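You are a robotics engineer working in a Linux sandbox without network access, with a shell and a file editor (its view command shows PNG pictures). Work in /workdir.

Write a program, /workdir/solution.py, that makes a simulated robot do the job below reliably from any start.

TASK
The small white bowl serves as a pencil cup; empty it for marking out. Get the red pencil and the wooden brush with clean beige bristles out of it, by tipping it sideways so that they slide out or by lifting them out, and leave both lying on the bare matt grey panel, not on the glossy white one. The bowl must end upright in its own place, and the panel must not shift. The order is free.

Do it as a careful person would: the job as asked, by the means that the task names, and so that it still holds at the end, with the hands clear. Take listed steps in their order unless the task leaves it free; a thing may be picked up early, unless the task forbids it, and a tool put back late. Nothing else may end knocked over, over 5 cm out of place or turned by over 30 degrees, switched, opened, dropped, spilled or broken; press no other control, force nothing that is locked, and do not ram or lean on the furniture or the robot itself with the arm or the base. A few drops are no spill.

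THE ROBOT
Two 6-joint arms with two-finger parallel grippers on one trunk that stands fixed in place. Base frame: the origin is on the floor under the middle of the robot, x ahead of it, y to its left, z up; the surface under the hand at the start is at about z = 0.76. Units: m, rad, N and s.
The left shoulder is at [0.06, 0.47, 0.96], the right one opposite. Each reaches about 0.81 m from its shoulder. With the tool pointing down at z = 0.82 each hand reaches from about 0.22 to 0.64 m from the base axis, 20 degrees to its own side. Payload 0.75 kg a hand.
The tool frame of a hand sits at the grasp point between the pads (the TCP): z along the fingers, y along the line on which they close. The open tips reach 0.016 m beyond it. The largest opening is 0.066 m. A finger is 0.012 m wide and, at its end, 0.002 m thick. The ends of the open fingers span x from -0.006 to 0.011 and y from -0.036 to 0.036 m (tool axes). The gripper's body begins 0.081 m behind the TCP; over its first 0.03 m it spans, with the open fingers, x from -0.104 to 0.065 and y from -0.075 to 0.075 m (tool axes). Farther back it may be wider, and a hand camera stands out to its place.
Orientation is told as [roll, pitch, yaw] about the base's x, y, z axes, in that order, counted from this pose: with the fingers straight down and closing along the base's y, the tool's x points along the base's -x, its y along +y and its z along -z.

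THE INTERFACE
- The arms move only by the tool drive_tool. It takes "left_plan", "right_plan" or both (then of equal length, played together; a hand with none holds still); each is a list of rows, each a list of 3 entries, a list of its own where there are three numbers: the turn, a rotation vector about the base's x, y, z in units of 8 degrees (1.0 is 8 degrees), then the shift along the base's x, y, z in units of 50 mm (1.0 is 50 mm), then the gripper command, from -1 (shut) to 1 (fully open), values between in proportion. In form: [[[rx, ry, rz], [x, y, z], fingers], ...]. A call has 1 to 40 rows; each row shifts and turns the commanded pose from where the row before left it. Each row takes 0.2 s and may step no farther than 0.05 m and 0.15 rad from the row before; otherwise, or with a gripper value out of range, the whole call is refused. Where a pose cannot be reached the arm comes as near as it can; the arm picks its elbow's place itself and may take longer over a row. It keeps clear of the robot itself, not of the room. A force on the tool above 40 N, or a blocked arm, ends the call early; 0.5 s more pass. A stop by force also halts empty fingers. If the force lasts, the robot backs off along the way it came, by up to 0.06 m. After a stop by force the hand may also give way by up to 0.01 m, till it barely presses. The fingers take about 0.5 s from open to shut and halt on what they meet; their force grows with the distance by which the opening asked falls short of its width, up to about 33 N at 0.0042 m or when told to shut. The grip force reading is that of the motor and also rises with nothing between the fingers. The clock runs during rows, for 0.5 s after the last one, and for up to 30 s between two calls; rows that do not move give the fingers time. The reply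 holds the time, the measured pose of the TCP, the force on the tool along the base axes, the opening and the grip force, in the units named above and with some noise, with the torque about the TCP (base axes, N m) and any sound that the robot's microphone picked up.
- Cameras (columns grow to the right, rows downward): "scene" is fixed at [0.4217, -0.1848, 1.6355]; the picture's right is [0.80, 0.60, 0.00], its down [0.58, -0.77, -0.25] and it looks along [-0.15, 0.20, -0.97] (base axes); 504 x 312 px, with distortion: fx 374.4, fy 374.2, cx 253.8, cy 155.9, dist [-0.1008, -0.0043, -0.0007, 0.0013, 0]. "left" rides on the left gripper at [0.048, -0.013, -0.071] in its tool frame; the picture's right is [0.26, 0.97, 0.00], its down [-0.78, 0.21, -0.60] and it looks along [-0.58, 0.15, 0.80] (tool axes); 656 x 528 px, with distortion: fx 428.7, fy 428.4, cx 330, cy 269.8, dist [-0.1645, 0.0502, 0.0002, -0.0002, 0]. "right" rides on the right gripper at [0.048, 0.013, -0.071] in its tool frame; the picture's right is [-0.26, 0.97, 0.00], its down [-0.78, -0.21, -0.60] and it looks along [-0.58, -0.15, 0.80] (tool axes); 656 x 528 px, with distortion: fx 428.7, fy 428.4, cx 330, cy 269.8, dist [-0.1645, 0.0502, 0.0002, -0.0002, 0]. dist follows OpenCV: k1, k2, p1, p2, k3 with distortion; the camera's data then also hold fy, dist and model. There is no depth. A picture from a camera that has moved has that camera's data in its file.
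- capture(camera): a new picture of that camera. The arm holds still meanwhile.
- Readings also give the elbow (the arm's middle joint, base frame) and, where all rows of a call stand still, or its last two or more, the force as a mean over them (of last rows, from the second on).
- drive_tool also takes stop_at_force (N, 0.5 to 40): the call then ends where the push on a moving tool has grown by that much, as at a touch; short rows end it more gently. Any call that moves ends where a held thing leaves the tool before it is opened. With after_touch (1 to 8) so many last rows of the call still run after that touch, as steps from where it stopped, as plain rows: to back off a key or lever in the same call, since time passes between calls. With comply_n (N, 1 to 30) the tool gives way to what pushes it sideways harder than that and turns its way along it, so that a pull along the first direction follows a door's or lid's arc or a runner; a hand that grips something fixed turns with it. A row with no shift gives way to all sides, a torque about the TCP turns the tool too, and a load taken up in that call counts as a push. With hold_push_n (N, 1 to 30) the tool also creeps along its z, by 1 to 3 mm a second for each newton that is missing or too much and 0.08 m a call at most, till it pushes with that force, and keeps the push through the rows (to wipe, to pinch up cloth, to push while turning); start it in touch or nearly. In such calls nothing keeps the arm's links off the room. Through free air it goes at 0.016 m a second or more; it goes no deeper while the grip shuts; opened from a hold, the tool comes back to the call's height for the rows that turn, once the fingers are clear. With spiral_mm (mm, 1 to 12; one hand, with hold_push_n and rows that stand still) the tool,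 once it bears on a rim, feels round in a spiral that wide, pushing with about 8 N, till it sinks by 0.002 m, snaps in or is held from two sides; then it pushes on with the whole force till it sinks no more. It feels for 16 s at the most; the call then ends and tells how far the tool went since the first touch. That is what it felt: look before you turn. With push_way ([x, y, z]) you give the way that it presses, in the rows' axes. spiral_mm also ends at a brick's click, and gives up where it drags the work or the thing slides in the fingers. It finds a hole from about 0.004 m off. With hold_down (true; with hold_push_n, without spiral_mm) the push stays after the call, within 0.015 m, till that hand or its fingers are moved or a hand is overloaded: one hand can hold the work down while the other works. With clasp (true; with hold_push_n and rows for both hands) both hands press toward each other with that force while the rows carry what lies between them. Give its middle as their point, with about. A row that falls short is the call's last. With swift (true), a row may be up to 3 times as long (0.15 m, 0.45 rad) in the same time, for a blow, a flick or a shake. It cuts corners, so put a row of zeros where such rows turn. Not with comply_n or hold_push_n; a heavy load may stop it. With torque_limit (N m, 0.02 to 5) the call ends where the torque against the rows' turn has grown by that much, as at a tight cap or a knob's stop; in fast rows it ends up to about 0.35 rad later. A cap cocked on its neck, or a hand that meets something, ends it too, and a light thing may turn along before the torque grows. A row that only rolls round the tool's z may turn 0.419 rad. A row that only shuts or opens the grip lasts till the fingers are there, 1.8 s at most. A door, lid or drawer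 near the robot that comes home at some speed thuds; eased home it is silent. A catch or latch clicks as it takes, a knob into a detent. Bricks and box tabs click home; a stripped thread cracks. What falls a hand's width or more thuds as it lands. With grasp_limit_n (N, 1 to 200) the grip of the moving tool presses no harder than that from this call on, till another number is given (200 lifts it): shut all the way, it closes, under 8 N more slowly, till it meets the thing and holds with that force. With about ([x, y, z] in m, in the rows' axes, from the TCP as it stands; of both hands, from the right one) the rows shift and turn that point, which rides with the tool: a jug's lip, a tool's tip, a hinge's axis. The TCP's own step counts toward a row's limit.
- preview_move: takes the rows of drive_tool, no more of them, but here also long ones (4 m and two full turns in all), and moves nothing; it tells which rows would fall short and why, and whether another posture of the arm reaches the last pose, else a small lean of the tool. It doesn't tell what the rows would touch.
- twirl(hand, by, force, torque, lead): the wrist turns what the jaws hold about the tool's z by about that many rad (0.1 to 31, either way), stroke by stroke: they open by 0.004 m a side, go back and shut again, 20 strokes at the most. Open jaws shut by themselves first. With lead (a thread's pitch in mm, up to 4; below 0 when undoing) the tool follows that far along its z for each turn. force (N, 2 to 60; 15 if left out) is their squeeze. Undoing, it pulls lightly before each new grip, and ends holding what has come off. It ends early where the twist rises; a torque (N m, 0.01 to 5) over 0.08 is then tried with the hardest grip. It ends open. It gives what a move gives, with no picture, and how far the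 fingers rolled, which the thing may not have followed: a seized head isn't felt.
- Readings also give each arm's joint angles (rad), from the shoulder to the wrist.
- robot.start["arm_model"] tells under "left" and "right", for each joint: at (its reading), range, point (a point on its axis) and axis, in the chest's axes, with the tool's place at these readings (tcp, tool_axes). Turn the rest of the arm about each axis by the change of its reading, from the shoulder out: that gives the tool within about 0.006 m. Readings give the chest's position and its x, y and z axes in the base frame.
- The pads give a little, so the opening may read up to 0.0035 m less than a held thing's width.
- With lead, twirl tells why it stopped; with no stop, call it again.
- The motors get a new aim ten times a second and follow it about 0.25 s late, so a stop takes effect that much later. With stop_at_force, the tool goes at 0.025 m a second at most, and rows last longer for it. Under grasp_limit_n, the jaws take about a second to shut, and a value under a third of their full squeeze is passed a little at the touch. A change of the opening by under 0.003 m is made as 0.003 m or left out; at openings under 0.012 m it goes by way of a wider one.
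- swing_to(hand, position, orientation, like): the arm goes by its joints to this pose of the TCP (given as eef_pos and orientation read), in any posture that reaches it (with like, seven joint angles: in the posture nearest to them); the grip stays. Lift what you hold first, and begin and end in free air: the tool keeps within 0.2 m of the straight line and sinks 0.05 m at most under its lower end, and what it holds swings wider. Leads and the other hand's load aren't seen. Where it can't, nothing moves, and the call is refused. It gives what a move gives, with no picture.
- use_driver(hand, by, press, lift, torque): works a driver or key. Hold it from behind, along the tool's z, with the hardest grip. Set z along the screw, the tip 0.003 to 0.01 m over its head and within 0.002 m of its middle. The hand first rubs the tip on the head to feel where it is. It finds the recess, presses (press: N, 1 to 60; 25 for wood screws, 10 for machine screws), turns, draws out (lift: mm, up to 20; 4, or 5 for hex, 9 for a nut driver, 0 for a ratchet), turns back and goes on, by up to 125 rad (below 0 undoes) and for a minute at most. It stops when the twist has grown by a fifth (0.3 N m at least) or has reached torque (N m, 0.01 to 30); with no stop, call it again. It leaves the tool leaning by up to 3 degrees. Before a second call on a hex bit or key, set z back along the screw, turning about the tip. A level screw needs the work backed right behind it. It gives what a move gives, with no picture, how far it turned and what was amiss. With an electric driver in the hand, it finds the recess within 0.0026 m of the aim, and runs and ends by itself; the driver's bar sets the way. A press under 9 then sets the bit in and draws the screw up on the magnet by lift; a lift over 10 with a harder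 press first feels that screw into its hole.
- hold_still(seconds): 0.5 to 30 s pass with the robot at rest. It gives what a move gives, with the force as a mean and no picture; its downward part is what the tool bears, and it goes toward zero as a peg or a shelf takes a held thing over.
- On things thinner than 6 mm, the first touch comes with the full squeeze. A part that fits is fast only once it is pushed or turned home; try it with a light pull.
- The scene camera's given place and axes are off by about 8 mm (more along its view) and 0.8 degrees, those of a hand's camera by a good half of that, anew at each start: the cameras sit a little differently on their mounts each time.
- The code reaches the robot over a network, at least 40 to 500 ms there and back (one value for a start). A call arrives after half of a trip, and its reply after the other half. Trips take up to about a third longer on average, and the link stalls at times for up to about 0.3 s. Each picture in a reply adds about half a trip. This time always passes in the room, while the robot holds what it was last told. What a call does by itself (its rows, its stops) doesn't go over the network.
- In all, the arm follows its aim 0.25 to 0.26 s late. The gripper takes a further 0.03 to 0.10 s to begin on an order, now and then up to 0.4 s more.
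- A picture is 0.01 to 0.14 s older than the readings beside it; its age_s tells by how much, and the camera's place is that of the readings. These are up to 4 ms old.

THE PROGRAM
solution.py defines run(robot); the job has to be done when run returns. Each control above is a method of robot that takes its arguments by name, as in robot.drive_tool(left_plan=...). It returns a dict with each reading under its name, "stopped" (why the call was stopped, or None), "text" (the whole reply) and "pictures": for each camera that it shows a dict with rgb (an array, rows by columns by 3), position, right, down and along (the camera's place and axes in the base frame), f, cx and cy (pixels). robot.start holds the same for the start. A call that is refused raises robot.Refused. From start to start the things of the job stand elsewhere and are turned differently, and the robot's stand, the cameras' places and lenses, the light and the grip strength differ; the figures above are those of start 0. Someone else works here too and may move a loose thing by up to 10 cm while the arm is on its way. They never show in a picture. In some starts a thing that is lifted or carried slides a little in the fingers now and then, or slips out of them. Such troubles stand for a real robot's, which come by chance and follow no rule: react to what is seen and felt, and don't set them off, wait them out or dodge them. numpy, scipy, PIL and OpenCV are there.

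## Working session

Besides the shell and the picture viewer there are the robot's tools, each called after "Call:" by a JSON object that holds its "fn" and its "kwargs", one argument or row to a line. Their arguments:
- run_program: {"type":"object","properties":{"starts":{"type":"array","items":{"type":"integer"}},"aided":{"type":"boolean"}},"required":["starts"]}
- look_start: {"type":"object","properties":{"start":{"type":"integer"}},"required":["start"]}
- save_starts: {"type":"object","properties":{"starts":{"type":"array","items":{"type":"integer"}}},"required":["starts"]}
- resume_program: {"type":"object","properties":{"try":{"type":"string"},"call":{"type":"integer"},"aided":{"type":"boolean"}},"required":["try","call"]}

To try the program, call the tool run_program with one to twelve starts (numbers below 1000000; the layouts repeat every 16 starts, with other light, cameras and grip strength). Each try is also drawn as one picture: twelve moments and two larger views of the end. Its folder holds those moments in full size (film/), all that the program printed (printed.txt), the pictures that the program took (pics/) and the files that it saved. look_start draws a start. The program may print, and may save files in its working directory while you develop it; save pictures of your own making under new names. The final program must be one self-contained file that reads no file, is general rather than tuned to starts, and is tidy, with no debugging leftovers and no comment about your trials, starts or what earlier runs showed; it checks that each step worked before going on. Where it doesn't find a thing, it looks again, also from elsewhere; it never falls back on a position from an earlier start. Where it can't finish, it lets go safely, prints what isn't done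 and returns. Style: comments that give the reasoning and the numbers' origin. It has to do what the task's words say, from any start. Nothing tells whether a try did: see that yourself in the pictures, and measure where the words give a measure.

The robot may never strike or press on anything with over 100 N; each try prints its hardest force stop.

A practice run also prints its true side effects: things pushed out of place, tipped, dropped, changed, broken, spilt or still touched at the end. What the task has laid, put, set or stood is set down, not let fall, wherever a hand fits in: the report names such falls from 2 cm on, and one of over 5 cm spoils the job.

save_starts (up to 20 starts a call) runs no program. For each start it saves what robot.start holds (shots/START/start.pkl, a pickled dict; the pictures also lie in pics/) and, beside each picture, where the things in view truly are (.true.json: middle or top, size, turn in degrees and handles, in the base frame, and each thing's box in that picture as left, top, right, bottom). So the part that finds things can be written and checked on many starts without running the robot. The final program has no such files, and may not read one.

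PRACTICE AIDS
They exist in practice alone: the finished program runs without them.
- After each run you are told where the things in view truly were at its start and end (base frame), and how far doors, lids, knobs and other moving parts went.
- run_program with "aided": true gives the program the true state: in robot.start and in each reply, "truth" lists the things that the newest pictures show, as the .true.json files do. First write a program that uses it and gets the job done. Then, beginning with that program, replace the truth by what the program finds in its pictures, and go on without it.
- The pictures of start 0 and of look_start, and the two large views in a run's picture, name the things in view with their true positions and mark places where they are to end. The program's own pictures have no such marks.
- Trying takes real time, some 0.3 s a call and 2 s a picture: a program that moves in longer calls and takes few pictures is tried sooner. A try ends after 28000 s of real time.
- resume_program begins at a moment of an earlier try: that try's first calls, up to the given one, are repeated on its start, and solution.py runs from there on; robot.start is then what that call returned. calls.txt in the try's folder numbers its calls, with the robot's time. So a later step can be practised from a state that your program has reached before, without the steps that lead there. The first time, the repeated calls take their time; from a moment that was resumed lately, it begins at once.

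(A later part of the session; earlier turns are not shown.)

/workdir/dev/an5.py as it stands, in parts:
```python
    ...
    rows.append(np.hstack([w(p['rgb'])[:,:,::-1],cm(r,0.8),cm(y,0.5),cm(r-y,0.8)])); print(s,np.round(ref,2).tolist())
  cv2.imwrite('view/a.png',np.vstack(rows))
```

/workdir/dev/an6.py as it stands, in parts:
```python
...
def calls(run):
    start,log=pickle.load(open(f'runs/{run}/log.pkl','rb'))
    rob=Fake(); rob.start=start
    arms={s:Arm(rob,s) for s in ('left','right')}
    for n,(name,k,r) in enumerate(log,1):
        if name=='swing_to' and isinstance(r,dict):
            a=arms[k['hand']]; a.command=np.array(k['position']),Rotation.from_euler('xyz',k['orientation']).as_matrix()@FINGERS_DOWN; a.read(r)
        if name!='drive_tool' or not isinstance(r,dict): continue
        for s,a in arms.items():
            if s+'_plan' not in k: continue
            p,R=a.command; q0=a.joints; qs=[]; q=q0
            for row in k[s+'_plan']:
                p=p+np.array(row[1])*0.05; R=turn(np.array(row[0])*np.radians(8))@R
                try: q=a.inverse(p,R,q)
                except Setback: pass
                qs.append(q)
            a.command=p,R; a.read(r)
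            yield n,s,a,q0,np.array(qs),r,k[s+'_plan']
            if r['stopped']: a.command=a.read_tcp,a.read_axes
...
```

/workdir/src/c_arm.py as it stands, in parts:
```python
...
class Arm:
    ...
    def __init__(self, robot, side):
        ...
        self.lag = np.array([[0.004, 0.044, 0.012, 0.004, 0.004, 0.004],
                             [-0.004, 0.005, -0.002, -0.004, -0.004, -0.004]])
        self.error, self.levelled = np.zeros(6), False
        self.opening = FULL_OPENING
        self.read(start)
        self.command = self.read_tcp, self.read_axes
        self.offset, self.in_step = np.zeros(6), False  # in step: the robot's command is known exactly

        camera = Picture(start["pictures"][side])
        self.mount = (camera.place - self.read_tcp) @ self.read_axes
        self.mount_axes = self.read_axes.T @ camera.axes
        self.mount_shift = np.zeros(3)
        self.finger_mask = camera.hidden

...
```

```bash
cd /workdir && for s in 0 1 2 3; do echo == $s; cut -c1-200 runs/008_start$s/notes.txt; done
```

```text
== 0
  5    TRUE pencil [435. 149. 810.] -90.0 23 [0.778, 0.842]
  5    TRUE paint brush [460. 149. 809.] -93.0 20 [0.776, 0.842]
  5    TRUE bare panel [ 348. -121.  764.] -70.0 0 [0.76, 0.768]
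  5 survey [panel [ 366. -114.] yaw -72.0] [472. 118. 811.] [pen [456.4 160.3 811. ] yaw 89.2 rise 20.3] [bru [482.2 160.  811. ] yaw 85.6 rise 20.3]
  5 plan [left c=2.2 final=True s=38 way=1 lean=-20 -> [bru [358.6 -91.2 772. ] yaw 173.0 rise 0.0]]
  7    TRUE small bowl [450. 110. 786.] -90.0 0 [0.76, 0.811]
  9 panel [panel [ 352.3 -112.9] yaw -68.0] [ 0.   0.  -0.2] [-0.3  -2.35  0.01]
 15 fit pencil [pen [437.2 143.  807.7] yaw 92.7 rise 15.9] 3.7 <161 w6.7 11> <138 w6.6 11> <139 w5.9 11>
 15 fit brush [bru [462.1 144.6 812.8] yaw 89.7 rise 17.2] 2.2 <136 w14.4 11> <117 w13.8 10> <117 w14.2 11>
 15 bowls [456.  98. 811.] [456. 100. 811.] [454. 104. 811.]
 15 plan [left c=2.4 final=True s=48 way=1 lean=-20 -> [bru [343.4 -90.6 772. ] yaw 177.0 rise 0.0]]
 17 close fit brush [bru [462.1 143.6 811.5] yaw 89.8 rise 17.0] 4.1 <121 w14.6 11>
 20 at grasp [-2.8  5.  -5.5] [-0.86 -0.46  0.13]
 21 grip 0.0146
 24    TRUE paint brush [335. -97. 866.] -5.0 2 [0.858, 0.874]
 24 hover [panel [ 352.8 -114. ] yaw -69.2] [ 0.  0. -1.] [ 0.25 -3.35 -0.01]
 27 at release [1.1 0.5 1.4] [bru [344.4 -90.  773.5] yaw 177.2 rise 0.0]
 32    TRUE paint brush [335. -98. 772.] -5.0 0 [0.767, 0.777]
 32 survey [panel [ 366. -114.] yaw -72.0] [472. 118. 811.] [pen [456.8 160.3 811. ] yaw 89.0 rise 20.3] [bru [354.9 -91.1 768. ] yaw 173.5 rise -0.0]
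 32 plan [left c=4.3 final=True s=55 way=1 lean=-35 -> [pen [ 370.9 -129.2  771.8] yaw 168.0 rise 0.0]]
 34 panel [panel [ 353.8 -112.8] yaw -68.1] [ 0.   0.  -1.1] [-0.1  -2.62 -0.  ]
 40 fit pencil [pen [438.2 145.8 809. ] yaw 93.0 rise 17.0] 3.2 <158 w6.3 11> <139 w6.1 11> <139 w6.1 11>
 40 fit brush [bru [ 351.4 -102.8  777.8] yaw 173.6 rise 0.3] 4.4 <120 w8.9 11> <77 w9.4 10> <116 w8.8 11>
 40 bowls [458. 100. 811.] [456. 104. 811.] [454. 106. 811.]
 40 plan [left c=4.7 final=False s=-19 way=1 lean=-5 -> [pen [315.   60.  763.8] yaw 60.0 rise 0.0]]
 42 close fit pencil [pen [433.6 145.7 810.5] yaw 93.0 rise 17.7] 5.8 <90 w5.8 10>
 45 at grasp [-0.4 -0.9 -0.8] [-0.07 -0.02  0.11]
 46 grip 0.0061
 49    TRUE pencil [317.  62. 864.] -122.0 16 [0.858, 0.87]
 49 hover None [ 0.   0.  -1.1] [-0.1  -2.62 -0.  ]
 52 at release [ 1.9  0.7 -0.3] [pen [316.9  60.8 769.4] yaw 60.3 rise 0.3]
 57    TRUE pencil [319.  61. 764.] -123.0 18 [0.759, 0.769]
 57 survey [panel [ 366. -114.] yaw -72.0] [472. 118. 811.] [pen [339.9  70.3 768. ] yaw 56.7 rise 0.0] [bru [354.9 -91.2 768. ] yaw 173.9 rise -0.0]
 57 plan [right c=0.7 final=True s=-26 way=-1 lean=5 -> [pen [ 374.7 -140.6  771.8] yaw -2.0 rise 0.0]]
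 61 panel [panel [ 349.9 -126.6] yaw -71.6] [ 0.   0.  -1.4] [ 0.15 -2.07  0.  ]
 68 survey [panel [ 366. -114.] yaw -72.0] [472. 118. 811.] [pen [339.8  70.3 768. ] yaw 56.8 rise 0.0] [bru [355.8 -91.5 768. ] yaw 173.9 rise -0.0]
 68 plan [right c=0.8 final=True s=-26 way=-1 lean=5 -> [pen [ 374.7 -140.6  771.8] yaw -2.0 rise 0.0]]
 70 panel [panel [ 349.6 -125.6] yaw -71.5] [ 0.   0.  -1.3] [ 0.14 -2.03  0.  ]
 77 survey [panel [ 366. -114.] yaw -72.0] [472. 118. 811.] [pen [339.7  70.4 768. ] yaw 56.8 rise 0.0] [bru [355.7 -91.5 768. ] yaw 173.9 rise -0.0]
 77 plan [right c=0.8 final=True s=-26 way=-1 lean=5 -> [pen [ 374.7 -140.6  771.8] yaw -2.0 rise 0.0]]
 79 panel [panel [ 349.8 -126. ] yaw -71.5] [ 0.   0.  -1.6] [ 0.12 -2.11  0.  ]
 83 cpu 12.5
== 1
  5    TRUE pencil [435.  49. 810.] -90.0 23 [0.778, 0.842]
  5    TRUE paint brush [460.  49. 809.] -93.0 20 [0.776, 0.842]
  5    TRUE bare panel [ 393. -197.  764.] 157.0 0 [0.76, 0.768]
  5 survey [panel [ 394. -212.] yaw -24.0] [448.  -6. 811.] [pen [432.8  35.2 811. ] yaw 86.4 rise 20.3] [bru [457.6  32.8 811. ] yaw 81.9 rise 20.3]
  5 plan [right c=0.7 final=True s=-10 way=-1 lean=0 -> [bru [ 415.9 -221.8  772. ] yaw 46.0 rise 0.0]]
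  7    TRUE small bowl [450.  10. 786.] -90.0 0 [0.76, 0.811]
  9 panel [panel [ 393.4 -193.6] yaw -20.7] [ 0.   0.  -0.2] [ 2.28 -0.23 -0.  ]
 15 fit pencil [pen [434.3  48.8 807.4] yaw 92.9 rise 18.6] 1.6 <131 w5.9 11> <137 w6.3 11> <135 w6.1 01>
 15 fit brush [bru [461.5  47.3 798.3] yaw 95.1 rise 41.9] 10.8 <112 w13.4 11> <146 w16.0 11> <101 w13.5 11>
 15 bowls [450.   8. 811.] [450.  12. 811.] [452.  10. 811.]
 18 survey [panel [ 394. -212.] yaw -24.0] [448.  -4. 811.] [pen [432.8  35.2 811. ] yaw 86.2 rise 20.3] [bru [457.6  32.8 811. ] yaw 81.8 rise 20.3]
 18 plan [right c=0.9 final=True s=-14 way=-1 lean=-5 -> [pen [ 415.9 -221.8  771.8] yaw 46.0 rise 0.0]]
 20 panel [panel [ 392.5 -193.9] yaw -20.7] [0.  0.  0.1] [ 2.11 -0.29 -0.  ]
 26 fit pencil [pen [434.5  49.1 808.2] yaw 92.9 rise 18.4] 1.5 <131 w6.0 11> <137 w6.4 11> <137 w6.1 01>
 26 fit brush [bru [459.6  45.7 808.7] yaw 89.6 rise 19.3] 1.3 <111 w13.7 11> <116 w15.1 11> <116 w14.0 11>
 26 bowls [448.  10. 811.] [450.  14. 811.] [452.  12. 811.]
 26 plan [right c=1.4 final=True s=-11 way=-1 lean=5 -> [pen [ 414.9 -202.4  771.8] yaw 49.3 rise 0.0]]
 28 close fit pencil [pen [433.7  51.  807.3] yaw 93.1 rise 18.9] 3.0 <114 w6.0 01>
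 31 at grasp [-1.1 -1.3  0.1] [ 0.09 -0.01 -0.14]
 32 grip 0.0062
 35    TRUE pencil [ 410. -204.  873.] -134.0 13 [0.867, 0.879]
 35 hover [panel [ 394.5 -198.1] yaw -20.6] [0.  0.  0.6] [ 2.06 -0.22 -0.  ]
 38 at release [-0.6 -0.2 -0.2] [pen [ 414.3 -202.6  777.5] yaw 49.1 rise 0.1]
 43    TRUE pencil [ 409. -202.  772.] -134.0 18 [0.767, 0.777]
 43    TRUE bare panel [ 391. -195.  764.] 156.0 0 [0.76, 0.768]
 43 survey [panel [ 392. -210.] yaw -24.0] [448.  -4. 811.] [pen [ 415.9 -209.5  768. ] yaw 46.5 rise 0.0] [bru [457.8  32.8 811. ] yaw 82.1 rise 20.3]
 43 plan [right c=0.7 final=True s=-20 way=-1 lean=0 -> [bru [ 359.1 -195.4  772. ] yaw 51.0 rise 0.0]]
 45 panel [panel [ 389.7 -192.6] yaw -20.8] [ 0.   0.  -0.1] [ 2.03 -0.32  0.  ]
 51 fit brush [bru [461.4  48.1 797.4] yaw 94.8 rise 40.5] 9.9 <111 w13.6 11> <143 w16.2 11> <102 w13.6 11>
 51 bowls [450.   8. 811.] [452.  12. 811.] [452.  10. 811.]
 54 survey [panel [ 392. -208.] yaw -24.0] [448.  -4. 811.] [pen [ 416.7 -208.6  768. ] yaw 46.7 rise 0.0] [bru [457.9  32.8 811. ] yaw 82.4 rise 20.3]
 54 plan [right c=0.6 final=True s=-20 way=-1 lean=0 -> [bru [ 366.4 -196.6  772. ] yaw 46.0 rise 0.0]]
 56 panel [panel [ 390.9 -192. ] yaw -20.8] [ 0.   0.  -0.2] [ 2.14 -0.37  0.  ]
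 62 fit brush [bru [461.8  47.8 797.3] yaw 96.2 rise 44.7] 10.4 <112 w13.4 11> <146 w16.3 11> <102 w13.4 11>
 62 bowls [452.   8. 811.] [452.  12. 811.] [454.   8. 811.]
 62 cpu 9.4
== 2
  5    TRUE pencil [485.  49. 810.] -90.0 23 [0.778, 0.842]
  5    TRUE paint brush [510.  49. 809.] -93.0 20 [0.776, 0.842]
  5    TRUE bare panel [ 465. -208.  764.] -107.0 0 [0.76, 0.768]
  5 survey [panel [ 462. -212.] yaw 72.0] [498.   8. 811.] [pen [482.2  50.7 811. ] yaw 91.6 rise 20.3] [bru [507.4  48.7 811. ] yaw 87.6 rise 20.3]
  5 plan [right c=2.2 final=True s=-17 way=-1 lean=15 -> [bru [ 469.4 -189.2  772. ] yaw 2.0 rise 0.0]]
  7    TRUE small bowl [500.  10. 786.] -90.0 0 [0.76, 0.811]
  9 panel [panel [ 467.4 -203.2] yaw 73.1] [ 0.   0.  -1.6] [ 0.25  3.42 -0.01]
 15 fit pencil [pen [482.8  59.1 812.3] yaw 89.3 rise 18.5] 3.0 <134 w6.1 11> <138 w6.4 11> <139 w6.2 11>
 15 fit brush [bru [512.4  62.6 794.1] yaw 98.2 rise 55.1] 11.5 <114 w13.9 11> <143 w16.1 11> <96 w14.3 11>
 15 bowls [500.  16. 811.] [498.  20. 811.] [498.  22. 811.]
 18 survey [panel [ 462. -212.] yaw 72.0] [498.   8. 811.] [pen [482.2  50.7 811. ] yaw 91.8 rise 20.3] [bru [507.5  48.6 811. ] yaw 87.6 rise 20.3]
 18 plan [right c=2.2 final=True s=-21 way=-1 lean=10 -> [pen [ 469.4 -189.2  771.8] yaw 2.0 rise 0.0]]
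 20 panel [panel [ 467.1 -203.7] yaw 73.1] [ 0.   0.  -1.3] [ 0.24  3.42 -0.01]
 26 fit pencil [pen [482.4  59.9 811.4] yaw 89.5 rise 19.0] 2.7 <134 w6.2 11> <138 w6.7 11> <139 w6.3 01>
 26 fit brush [bru [507.8  56.3 809.9] yaw 86.6 rise 21.2] 2.2 <114 w14.1 11> <137 w15.9 10> <117 w14.8 11>
 26 bowls [498.  18. 811.] [496.  20. 811.] [498.  22. 811.]
 26 plan [right c=1.5 final=True s=-16 way=-1 lean=10 -> [pen [ 474.1 -180.7  771.8] yaw 3.1 rise 0.0]]
 28 close fit pencil [pen [481.6  62.4 808.7] yaw 88.8 rise 17.2] 4.5 <121 w6.0 01>
 31 at grasp [-1.9 -1.5  0.9] [ 0.31 -0.22 -0.03]
 32 grip 0.0056
 35    TRUE pencil [ 471. -187.  867.] -178.0 19 [0.859, 0.875]
 35    TRUE paint brush [510.  49. 809.] -93.0 21 [0.776, 0.843]
 35 hover [panel [ 465.5 -198.6] yaw 73.9] [ 0.  0. -3.] [0.48 3.39 0.  ]
 38 at release [-2.  -1.4 -1.3] [pen [ 472.  -182.1  777.5] yaw 3.2 rise -0.3]
 43    TRUE pencil [ 469. -191.  772.] -179.0 18 [0.767, 0.777]
 43    TRUE bare panel [ 465. -204.  764.] -107.0 0 [0.76, 0.768]
 43 survey [panel [ 462. -208.] yaw 72.0] [498.   8. 811.] [pen [ 465.9 -196.1  768. ] yaw 1.6 rise 0.0] [bru [507.3  48.7 811. ] yaw 88.1 rise 20.3]
 43 plan [right c=1.6 final=True s=-26 way=-1 lean=10 -> [bru [ 450.9 -242.2  772. ] yaw -3.0 rise 0.0]]
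 45 panel [panel [ 468.  -198.9] yaw 72.6] [ 0.   0.  -1.6] [ 0.36  3.3  -0.  ]
 51 fit brush [bru [506.6  56.8 808.1] yaw 86.4 rise 27.0] 8.2 <114 w13.9 11> <129 w16.6 11> <108 w14.3 01>
 51 bowls [502.  18. 811.] [496.  20. 811.] [498.  22. 811.]
 51 plan [right c=2.3 final=True s=-26 way=-1 lean=5 -> [bru [ 457.3 -233.3  772. ] yaw -2.4 rise 0.0]]
 53 close fit brush [bru [507.9  43.4 811.7] yaw 82.0 rise 22.7] 35.7 <100 w14.4 11>
 56 survey [panel [ 462. -208.] yaw 72.0] [498.   8. 811.] [pen [ 465.9 -196.2  768. ] yaw 1.3 rise 0.0] [bru [507.3  48.7 811. ] yaw 88.2 rise 20.3]
 56 plan [left c=4.2 final=False s=43 way=1 lean=-25 -> [bru [315. -45. 764.] yaw 90.0 rise 0.0]]
 60 panel [panel [ 463. -205.] yaw 71.8] [ 0.   0.  -0.9] [-1.61 -0.81 -0.  ]
 66 fit pencil [pen [ 465.  -192.7  770. ] yaw 2.9 rise 1.2] 0.5 <136 w10.3 11> <124 w11.0 01> <137 w10.7 11>
 66 fit brush [bru [508.4  47.2 809.8] yaw 86.6 rise 19.9] 0.9 <121 w15.1 11> <121 w14.1 11> <120 w16.3 11>
 66 bowls [498.  10. 811.] [500.  12. 811.] [496.  10. 811.]
 66 plan [left c=4.6 final=False s=58 way=1 lean=-25 -> [bru [315. -45. 764.] yaw 90.0 rise 0.0]]
 68 close fit brush [bru [508.6  47.9 809.8] yaw 86.6 rise 19.9] 0.9 <123 w14.2 11>
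 71 at grasp [ 0.5 -0.2 -0.5] [ 0.06 -0.   -0.21]
 72 grip 0.0144
 75    TRUE paint brush [317. -44. 870.] -88.0 4 [0.865, 0.876]
 75    TRUE small bowl [500.  10. 786.] -89.0 0 [0.76, 0.811]
 75 hover [panel [ 477.8 -219.9] yaw 69.8] [0.  0.  0.3] [-0.94 -2.79 -0.03]
 78 at release [ 0.3 -0.2  1.5] [bru [315.4 -45.2 772.5] yaw 90.2 rise -0.1]
 83    TRUE paint brush [319. -42. 764.] -88.0 0 [0.759, 0.769]
 83 survey [panel [ 462. -208.] yaw 72.0] [498.  10. 811.] [pen [ 465.9 -196.1  768. ] yaw 1.3 rise 0.0] [bru [313.4 -46.1 768. ] yaw 91.9 rise -0.0]
 83 plan [right c=0.1 final=True s=0 way=-1 lean=0 -> [bru [ 450.9 -242.2  772. ] yaw -3.0 rise 0.0]]
 85 panel [panel [ 467.3 -199.4] yaw 72.7] [ 0.   0.  -1.5] [ 0.32  3.44 -0.  ]
 89 cpu 11.6
== 3
  5    TRUE pencil [435.  49. 810.] -90.0 23 [0.778, 0.842]
  5    TRUE paint brush [460.  49. 809.] -93.0 20 [0.776, 0.842]
  5    TRUE bare panel [ 321. -201.  764.] -100.0 0 [0.76, 0.768]
  5 survey [panel [ 330. -186.] yaw 81.0] [454.  22. 811.] [pen [440.1  62.1 811. ] yaw 84.2 rise 20.3] [bru [463.7  58.5 811. ] yaw 77.9 rise 20.3]
  5 plan [right c=1.6 final=True s=-6 way=-1 lean=5 -> [bru [ 333.8 -162.3  772. ] yaw 11.0 rise 0.0]]
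  7    TRUE small bowl [450.  10. 786.] -90.0 0 [0.76, 0.811]
  9 panel [panel [ 321.8 -202.2] yaw 79.1] [ 0.   0.  -4.1] [-1.34 -0.93 -0.  ]
 15 fit pencil [pen [436.2  52.7 808.4] yaw 89.6 rise 19.2] 0.6 <137 w6.2 11> <138 w6.4 11> <138 w6.1 01>
 15 fit brush [bru [461.7  48.8 807.4] yaw 86.5 rise 20.3] 1.0 <116 w14.0 11> <116 w14.4 11> <116 w13.7 11>
 15 bowls [452.  12. 811.] [450.  10. 811.] [452.  14. 811.]
 15 plan [right c=0.8 final=True s=-20 way=-1 lean=0 -> [bru [ 326.3 -178.6  772. ] yaw 9.1 rise 0.0]]
 17 close fit brush [bru [461.3  48.8 808.3] yaw 86.4 rise 19.9] 1.2 <118 w14.0 11>
 20 at grasp [-1.  -1.6 -2.1] [ 0.34 -0.17  0.14]
 21 grip 0.0150
 23 STOPPED stopped in row 8 (right hand): the held thing left the tool; the commanded pose is now the measured one time: 31.5 | left_eef_pos: [0.3085, 0.4696, 0.9979] | left_orientation: [0.0, 0.007,
 27    TRUE pencil [436.  48. 810.] -90.0 23 [0.778, 0.842]
 27    TRUE paint brush [415. -17. 815.] -95.0 0 [0.81, 0.819]
 27 survey [panel [ 330. -186.] yaw 81.0] [454.  22. 811.] [bru [423.2  -7.3 811. ] yaw 86.9 rise 0.0]
 27 plan [right c=2.2 final=True s=24 way=-1 lean=10 -> [bru [ 333.8 -162.3  772. ] yaw 11.0 rise 0.0]]
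 29    TRUE small bowl [450.   9. 786.] -90.0 0 [0.76, 0.811]
 29 panel [panel [ 321.9 -202.3] yaw 79.2] [ 0.   0.  -4.2] [-1.48 -0.95  0.  ]
 35 fit brush [bru [415.7 -16.7 814.5] yaw 84.2 rise -1.6] 0.7 <117 w14.6 11> <118 w16.2 11> <117 w14.4 11>
 35 bowls [448.  10. 811.] [446.   8. 811.] [450.  12. 811.]
 35 plan [right c=1.5 final=True s=29 way=-1 lean=10 -> [bru [ 326.4 -178.7  772. ] yaw 9.2 rise 0.0]]
 37 close fit brush [bru [414.8 -16.8 815.1] yaw 84.1 rise -1.5] 1.3 <107 w14.7 01>
 40 at grasp [-0.8 -1.  -1.7] [ 0.07 -0.17 -0.03]
 41 grip 0.0128
 44    TRUE pencil [438.  48. 810.] -92.0 23 [0.778, 0.841]
 44    TRUE paint brush [ 330. -177.  873.] -170.0 2 [0.866, 0.881]
 44 hover [panel [ 321.3 -200.7] yaw 79.5] [ 0.   0.  -3.3] [-1.81 -0.53  0.01]
 47 at release [-0.5 -0.1 -0.9] [bru [ 325.8 -178.7  775.5] yaw 8.9 rise -0.1]
 52    TRUE paint brush [ 327. -180.  772.] -170.0 0 [0.767, 0.777]
 52 survey [panel [ 330. -186.] yaw 81.0] [454.  22. 811.] [pen [443.1  61.8 811. ] yaw 81.3 rise 20.3] [bru [ 333.5 -169.4  768. ] yaw 10.7 rise -0.0]
 52 plan [right c=1.0 final=True s=-20 way=-1 lean=0 -> [pen [ 325.6 -213.7  771.8] yaw 11.0 rise 0.0]]
 54 panel [panel [ 321.4 -201.8] yaw 79.2] [ 0.   0.  -3.8] [-1.46 -0.87  0.  ]
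 60 fit pencil [pen [439.3  51.4 808.6] yaw 87.5 rise 18.5] 0.9 <137 w6.2 11> <137 w6.5 11> <137 w6.0 11>
 60 bowls [452.  12. 811.] [450.  12. 811.] [452.  14. 811.]
 60 plan [right c=0.7 final=True s=-20 way=-1 lean=0 -> [pen [ 317.7 -221.4  771.8] yaw 14.2 rise 0.0]]
 62 close fit pencil [pen [438.9  51.1 809.3] yaw 87.5 rise 18.7] 1.1 <130 w6.1 01>
 65 at grasp [-0.7 -0.1 -1.5] [ 0.02 -0.1   0.15]
 66 grip 0.0060
 69    TRUE pencil [ 317. -219.  871.] -165.0 38 [0.866, 0.877]
 69    TRUE small bowl [449.   7. 786.] -91.0 0 [0.76, 0.811]
 69 hover [panel [ 312.3 -198.4] yaw 79.0] [ 0.   0.  -2.1] [-1.32 -0.88  0.  ]
 72 at release [-1.   0.1  0.4] [pen [ 316.7 -221.3  777.7] yaw 14.2 rise 0.3]
 77    TRUE pencil [ 315. -223.  772.] -165.0 36 [0.766, 0.777]
 77 survey [panel [ 330. -186.] yaw 81.0] [454.  20. 811.] [pen [ 324.8 -212.   768. ] yaw 16.2 rise 0.0] [bru [ 333.5 -169.5  768. ] yaw 10.8 rise -0.0]
 77 cpu 8.2
```

```bash
cd /workdir && python dev/an6.py 008_start0 6 31; python dev/an6.py 008_start2 20 42; cat > dev/mont.py <<'EOF'
import sys,pickle,cv2,numpy as np
# usage: mont.py run:call ... -> view/a.png
ims=[];cache={}
for a in sys.argv[1:]:
    run,ns=a.split(':')
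    start,log=pickle.load(open(f'runs/{run}/log.pkl','rb'))
    for n in ns.split(','):
        im=list(log[int(n)-1][2]['pictures'].values())[0]['rgb'][:,:,::-1].copy()
        if im.shape[1]!=656: im=cv2.copyMakeBorder(cv2.resize(im,(656,406)),0,122,0,0,0)
        cv2.putText(im,f'{run}:{n}',(3,15),0,0.5,(0,255,255),1); ims.append(im)
c=2 if len(ims)<=4 else 3
while len(ims)%c: ims.append(ims[0]*0)
im=np.vstack([np.hstack(ims[i:i+c]) for i in range(0,len(ims),c)])
if c==3: im=cv2.resize(im,None,fx=0.75,fy=0.75,interpolation=cv2.INTER_AREA)
cv2.imwrite('view/a.png',im)
EOF
python dev/mont.py 008_start1:11,13,35 008_start2:49,53 008_start3:44
```

```text
  6 l 26 [250.4 -84.3 931.9] cmd- [-0.8 -4.2  9.4] dq [ 1258.0  1039.0 -1157.0   -54.0  -130.0  1145.0] off [-4.1  5.2 18.1 -0.2 -4.3 -7.6] F [-7.3 24.0 -4.4]
  8 l  1 [238.2 -84.0 930.3] cmd- [-3.1 -0.6 29.5] dq [ 3.0 -2.0  7.0 54.0 16.0  2.0] off [-5.3 55.7 -7.6 -0.2  2.6 -7.4] F [  9.9 -27.3   0.4]
 10 l 18 [ 470.2  228.1  951.4] cmd- [ 4.2  0.6  4.6] dq [ -734.0  -234.0   313.0    16.0   182.0 -2262.0] off [ 3.1 -0.3 17.5  6.6 -3.3  7.5] F [-17.8   9.8  -5.1]
 12 l  3 [ 482.3  190.5  919.6] cmd- [ 5.1 -4.3  5.7] dq [  54.0  145.0 -137.0   -5.0    3.0   54.0] off [-3.1 -6.8 32.4  3.5 -5.6 -0.6] F [-17.5  10.8  -1.6]
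 14 l  3 [ 424.0  195.8  928.9] cmd- [-0.9  0.6 18.1] dq [  61.0 -194.0  294.0    0.0 -106.0   56.0] off [  2.6  52.0 -17.7  -5.4  14.7   6.2] F [ 17.1 -12.3   0.7]
 16 l  7 [ 461.4  190.8  862.7] cmd- [-1.4 -0.0  0.7] dq [ -56.0  176.0  -67.0   47.0 -124.0   -4.0] off [ -0.8   5.7 -10.2  -3.3   6.3   3.3] F [ 3.1 -2.1  5.7]
 18 l  1 [ 461.0  189.9  848.6] cmd- [-0.7 -1.4  2.5] dq [  2.0  20.0  18.0   3.0 -39.0   0.0] off [-1.0  9.3 -7.8 -5.2  7.9  2.7] F [ 4.4 -1.8  5.1]
 19 l  3 [ 461.4  187.6  838.3] cmd- [-0.3 -1.0  1.8] dq [  1.0  14.0  15.0   6.0 -41.0   0.0] off [-1.9  6.1 -2.1 -1.4  0.6  3.3] F [ 3.9 -2.0  5.1]
 20 l  2 [ 467.2  184.6  838.5] cmd- [ 3.6 -3.4  5.1] dq [  0.0  10.0 -20.0  -4.0  -4.0  -2.0] off [-3.3  5.3 10.3  2.8  5.6  2.5] F [-15.7  10.4   2.3]
 21 l  1 [ 467.7  184.3  838.8] cmd- [ 3.1 -3.1  4.8] dq [ 2.0  0.0 -2.0 -2.0  0.0 -1.0] off [-1.3  5.3  8.3  0.8  5.6  1.5] F [-11.6   8.7   2.1]
 22 l  4 [ 471.3  180.4  884.8] cmd- [ 4.6 -2.7 26.7] dq [  2.0 -54.0 -68.0  -1.0 106.0   0.0] off [-0.2 50.7  5.1  5.0  3.6 -2.8] F [-0.7  0.7 -9.2]
 23 l 27 [296.6 -87.5 881.1] cmd- [ 1.1 -2.8  7.8] dq [ 675.0  387.0 -672.0 -363.0  198.0 2253.0] off [-1.6  3.8 16.5  5.2 -3.0 -6.4] F [-10.7  31.8  -2.1]
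 25 l  6 [297.3 -87.4 810.0] cmd- [ 0.8 -0.3  3.6] dq [  -7.0   77.0   85.0   12.0 -145.0   47.0] off [  1.9  16.3 -19.1   0.7  14.9  -4.4] F [ 2.2 -6.9  4.7]
 26 l  4 [297.6 -87.0 793.3] cmd- [ 0.9 -1.0  4.4] dq [ -1.0  12.0  30.0  -5.0 -47.0  12.0] off [ -0.6  11.9 -12.3   6.7  12.1  -3.5] F [ 1.0 -1.8  5.6]
 27 l  2 [297.7 -87.7 788.5] cmd- [-0.6 -1.7  2.7] dq [  1.0   9.0   2.0  -2.0 -13.0   6.0] off [ -2.9   9.9 -11.4   7.3  12.8  -1.0] F [ 1.4 -2.8  5.4]
 28 l  1 [297.1 -86.5 785.6] cmd- [-0.0 -2.9  5.6] dq [ 0.0  0.0  7.0  0.0 -3.0 -2.0] off [-2.9  9.8 -4.3  7.3  9.7 -3.0] F [ 0.7  2.1  4.8]
 29 l  3 [288.3 -82.2 809.2] cmd- [-0.2 -6.8 31.4] dq [ 13.0 -61.0  42.0  -2.0  31.0   3.0] off [-5.2 54.6 -4.5  5.2 -1.3 -7.4] F [ 10.2 -31.3  -4.7]
 30 l  5 [286.0 -83.7 906.2] cmd- [ 0.2 -2.5 37.1] dq [   5.0  -70.0 -191.0   14.0  248.0  -77.0] off [-0.4 66.5 -9.2 -0.3  7.7  0.6] F [-0.4  1.3 -8.0]
 31 l 19 [  307.0   470.9  1001.2] cmd- [ 5.1 -0.5  3.5] dq [-1281.0 -1290.0  1514.0   284.0  -141.0 -1230.0] off [ -2.6 -10.1  20.8   2.7  -3.8  -3.7] F [-11.3  -0.6  -7.3]
 21 r 16 [453.5 -34.8 934.9] cmd- [ 0.3  4.2  9.5] dq [  103.0   531.0  -782.0     0.0    92.0 -1475.0] off [-3.8  2.2 25.3 -1.5 -8.5  2.8] F [-16.9 -19.7  -5.0]
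 23 r  3 [435.9  -0.5 900.7] cmd- [  1.4   4.4  10.0] dq [ 63.0  84.0 -38.0 -10.0 -52.0  58.0] off [-3.6  9.4 13.8  4.5  4.5 -8.4] F [-15.2 -20.5  -1.4]
 25 r  3 [482.8 -13.7 897.0] cmd- [  2.0   2.4  31.9] dq [ -82.0  -46.0  129.0   26.0 -248.0  -84.0] off [ 0.6 53.5 -4.9 -2.8 10.5 -0.9] F [18.7 20.3 -1.2]
 27 r  8 [ 483.5   24.5  845.2] cmd- [  2.0   5.6  11.3] dq [ -61.0  187.0 -143.0  402.0  -37.0 -181.0] off [-4.2 11.3 11.2  2.6 10.0 -4.0] F [-18.8 -18.2   1.9]
 29 r  2 [ 479.5   33.2  829.4] cmd- [  1.7   5.7  11.8] dq [ 24.0  54.0 -65.0 -49.0  20.0  59.0] off [ -3.3  -2.2  40.1   2.0 -18.4  -8.8] F [-20.9 -21.3   1.5]
 30 r  3 [ 481.1   39.6  814.2] cmd- [  0.1   5.6  12.3] dq [  5.0  70.0 -91.0  -6.0  29.0  17.0] off [-5.2 13.1  8.6 -1.3  1.8 -3.9] F [-21.9 -22.8   1.1]
 31 r  2 [ 482.8   46.5  812.7] cmd- [  0.3   4.2  12.0] dq [  6.0  19.0 -28.0  -1.0 -14.0   4.0] off [-3.5 19.4 -6.0 -4.1 10.8 -0.7] F [ 3.2  3.0  3.7]
 32 r  1 [ 483.4   47.8  812.8] cmd- [-0.3  2.9 11.9] dq [  0.0   0.0   4.0   5.0 -14.0   0.0] off [-3.5 19.3 -1.9  0.9 -3.3 -0.7] F [ 19.1  19.2   5.3]
 33 r  4 [ 481.5   47.4  859.2] cmd- [  1.9   4.0  35.6] dq [  1.0 -75.0  -5.0 -11.0  67.0  21.0] off [ -3.0  50.3   7.1   3.3  -6.2 -10.1] F [21.7 22.0 -4.6]
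 34 r 24 [ 461.4 -179.0  875.4] cmd- [  3.3   0.1  22.2] dq [-118.0 -572.0  939.0 -504.0 -166.0 1590.0] off [ 4.2 45.8 -1.6 -0.5 -0.4 -3.2] F [13.6 12.0 -2.3]
 36 r  6 [ 462.1 -182.3  815.7] cmd- [ 0.6  0.3  2.3] dq [  -9.0  103.0   48.0  -17.0 -140.0   31.0] off [ -3.5   4.2   0.3  11.5  -2.9 -12.4] F [ 2.7  2.7  5.1]
 37 r  4 [ 460.9 -181.4  796.1] cmd- [ 0.0  1.4  2.6] dq [  7.0  40.0   7.0 -27.0 -40.0  26.0] off [-4.2  4.8  1.6  2.7 -4.6 -5.8] F [ 3.0  3.2  5.6]
 38 r  2 [ 459.0 -182.8  787.5] cmd- [ 1.7  3.2  4.2] dq [ 0.0 15.0  4.0 -1.0 -9.0  2.0] off [-3.8  4.9  5.4  0.5 -0.0 -5.1] F [-3.2 -4.0  4.9]
 39 r  1 [ 459.2 -182.9  787.6] cmd- [ 1.5  3.3  4.1] dq [ 0.0  0.0  0.0  0.0  0.0  0.0] off [-3.8  4.8  5.5  0.5 -0.1 -5.1] F [-3.1 -4.9  5.3]
 40 r  3 [ 454.0 -182.1  820.0] cmd- [  2.5   4.2  20.2] dq [  7.0 -78.0  14.0  15.0  54.0 -16.0] off [-4.3 43.4 -3.7 -0.5  0.0 -6.5] F [13.6  9.6 -6.3]
 41 r  4 [ 453.0 -181.3  907.6] cmd- [  2.8   3.6  25.0] dq [   2.0 -143.0  -89.0   40.0  224.0  -54.0] off [-3.2 42.4 13.4 -0.4 -6.5  1.7] F [-0.9 -1.5 -8.2]
 42 r 12 [ 309.6 -467.3 1003.0] cmd- [-3.0 -2.2  7.0] dq [-683.0 -747.0  560.0  180.0  359.0 -715.0] off [ 10.6  27.0   1.3  -2.5 -11.2   9.7] F [ 12.2   0.5   3.0]
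```

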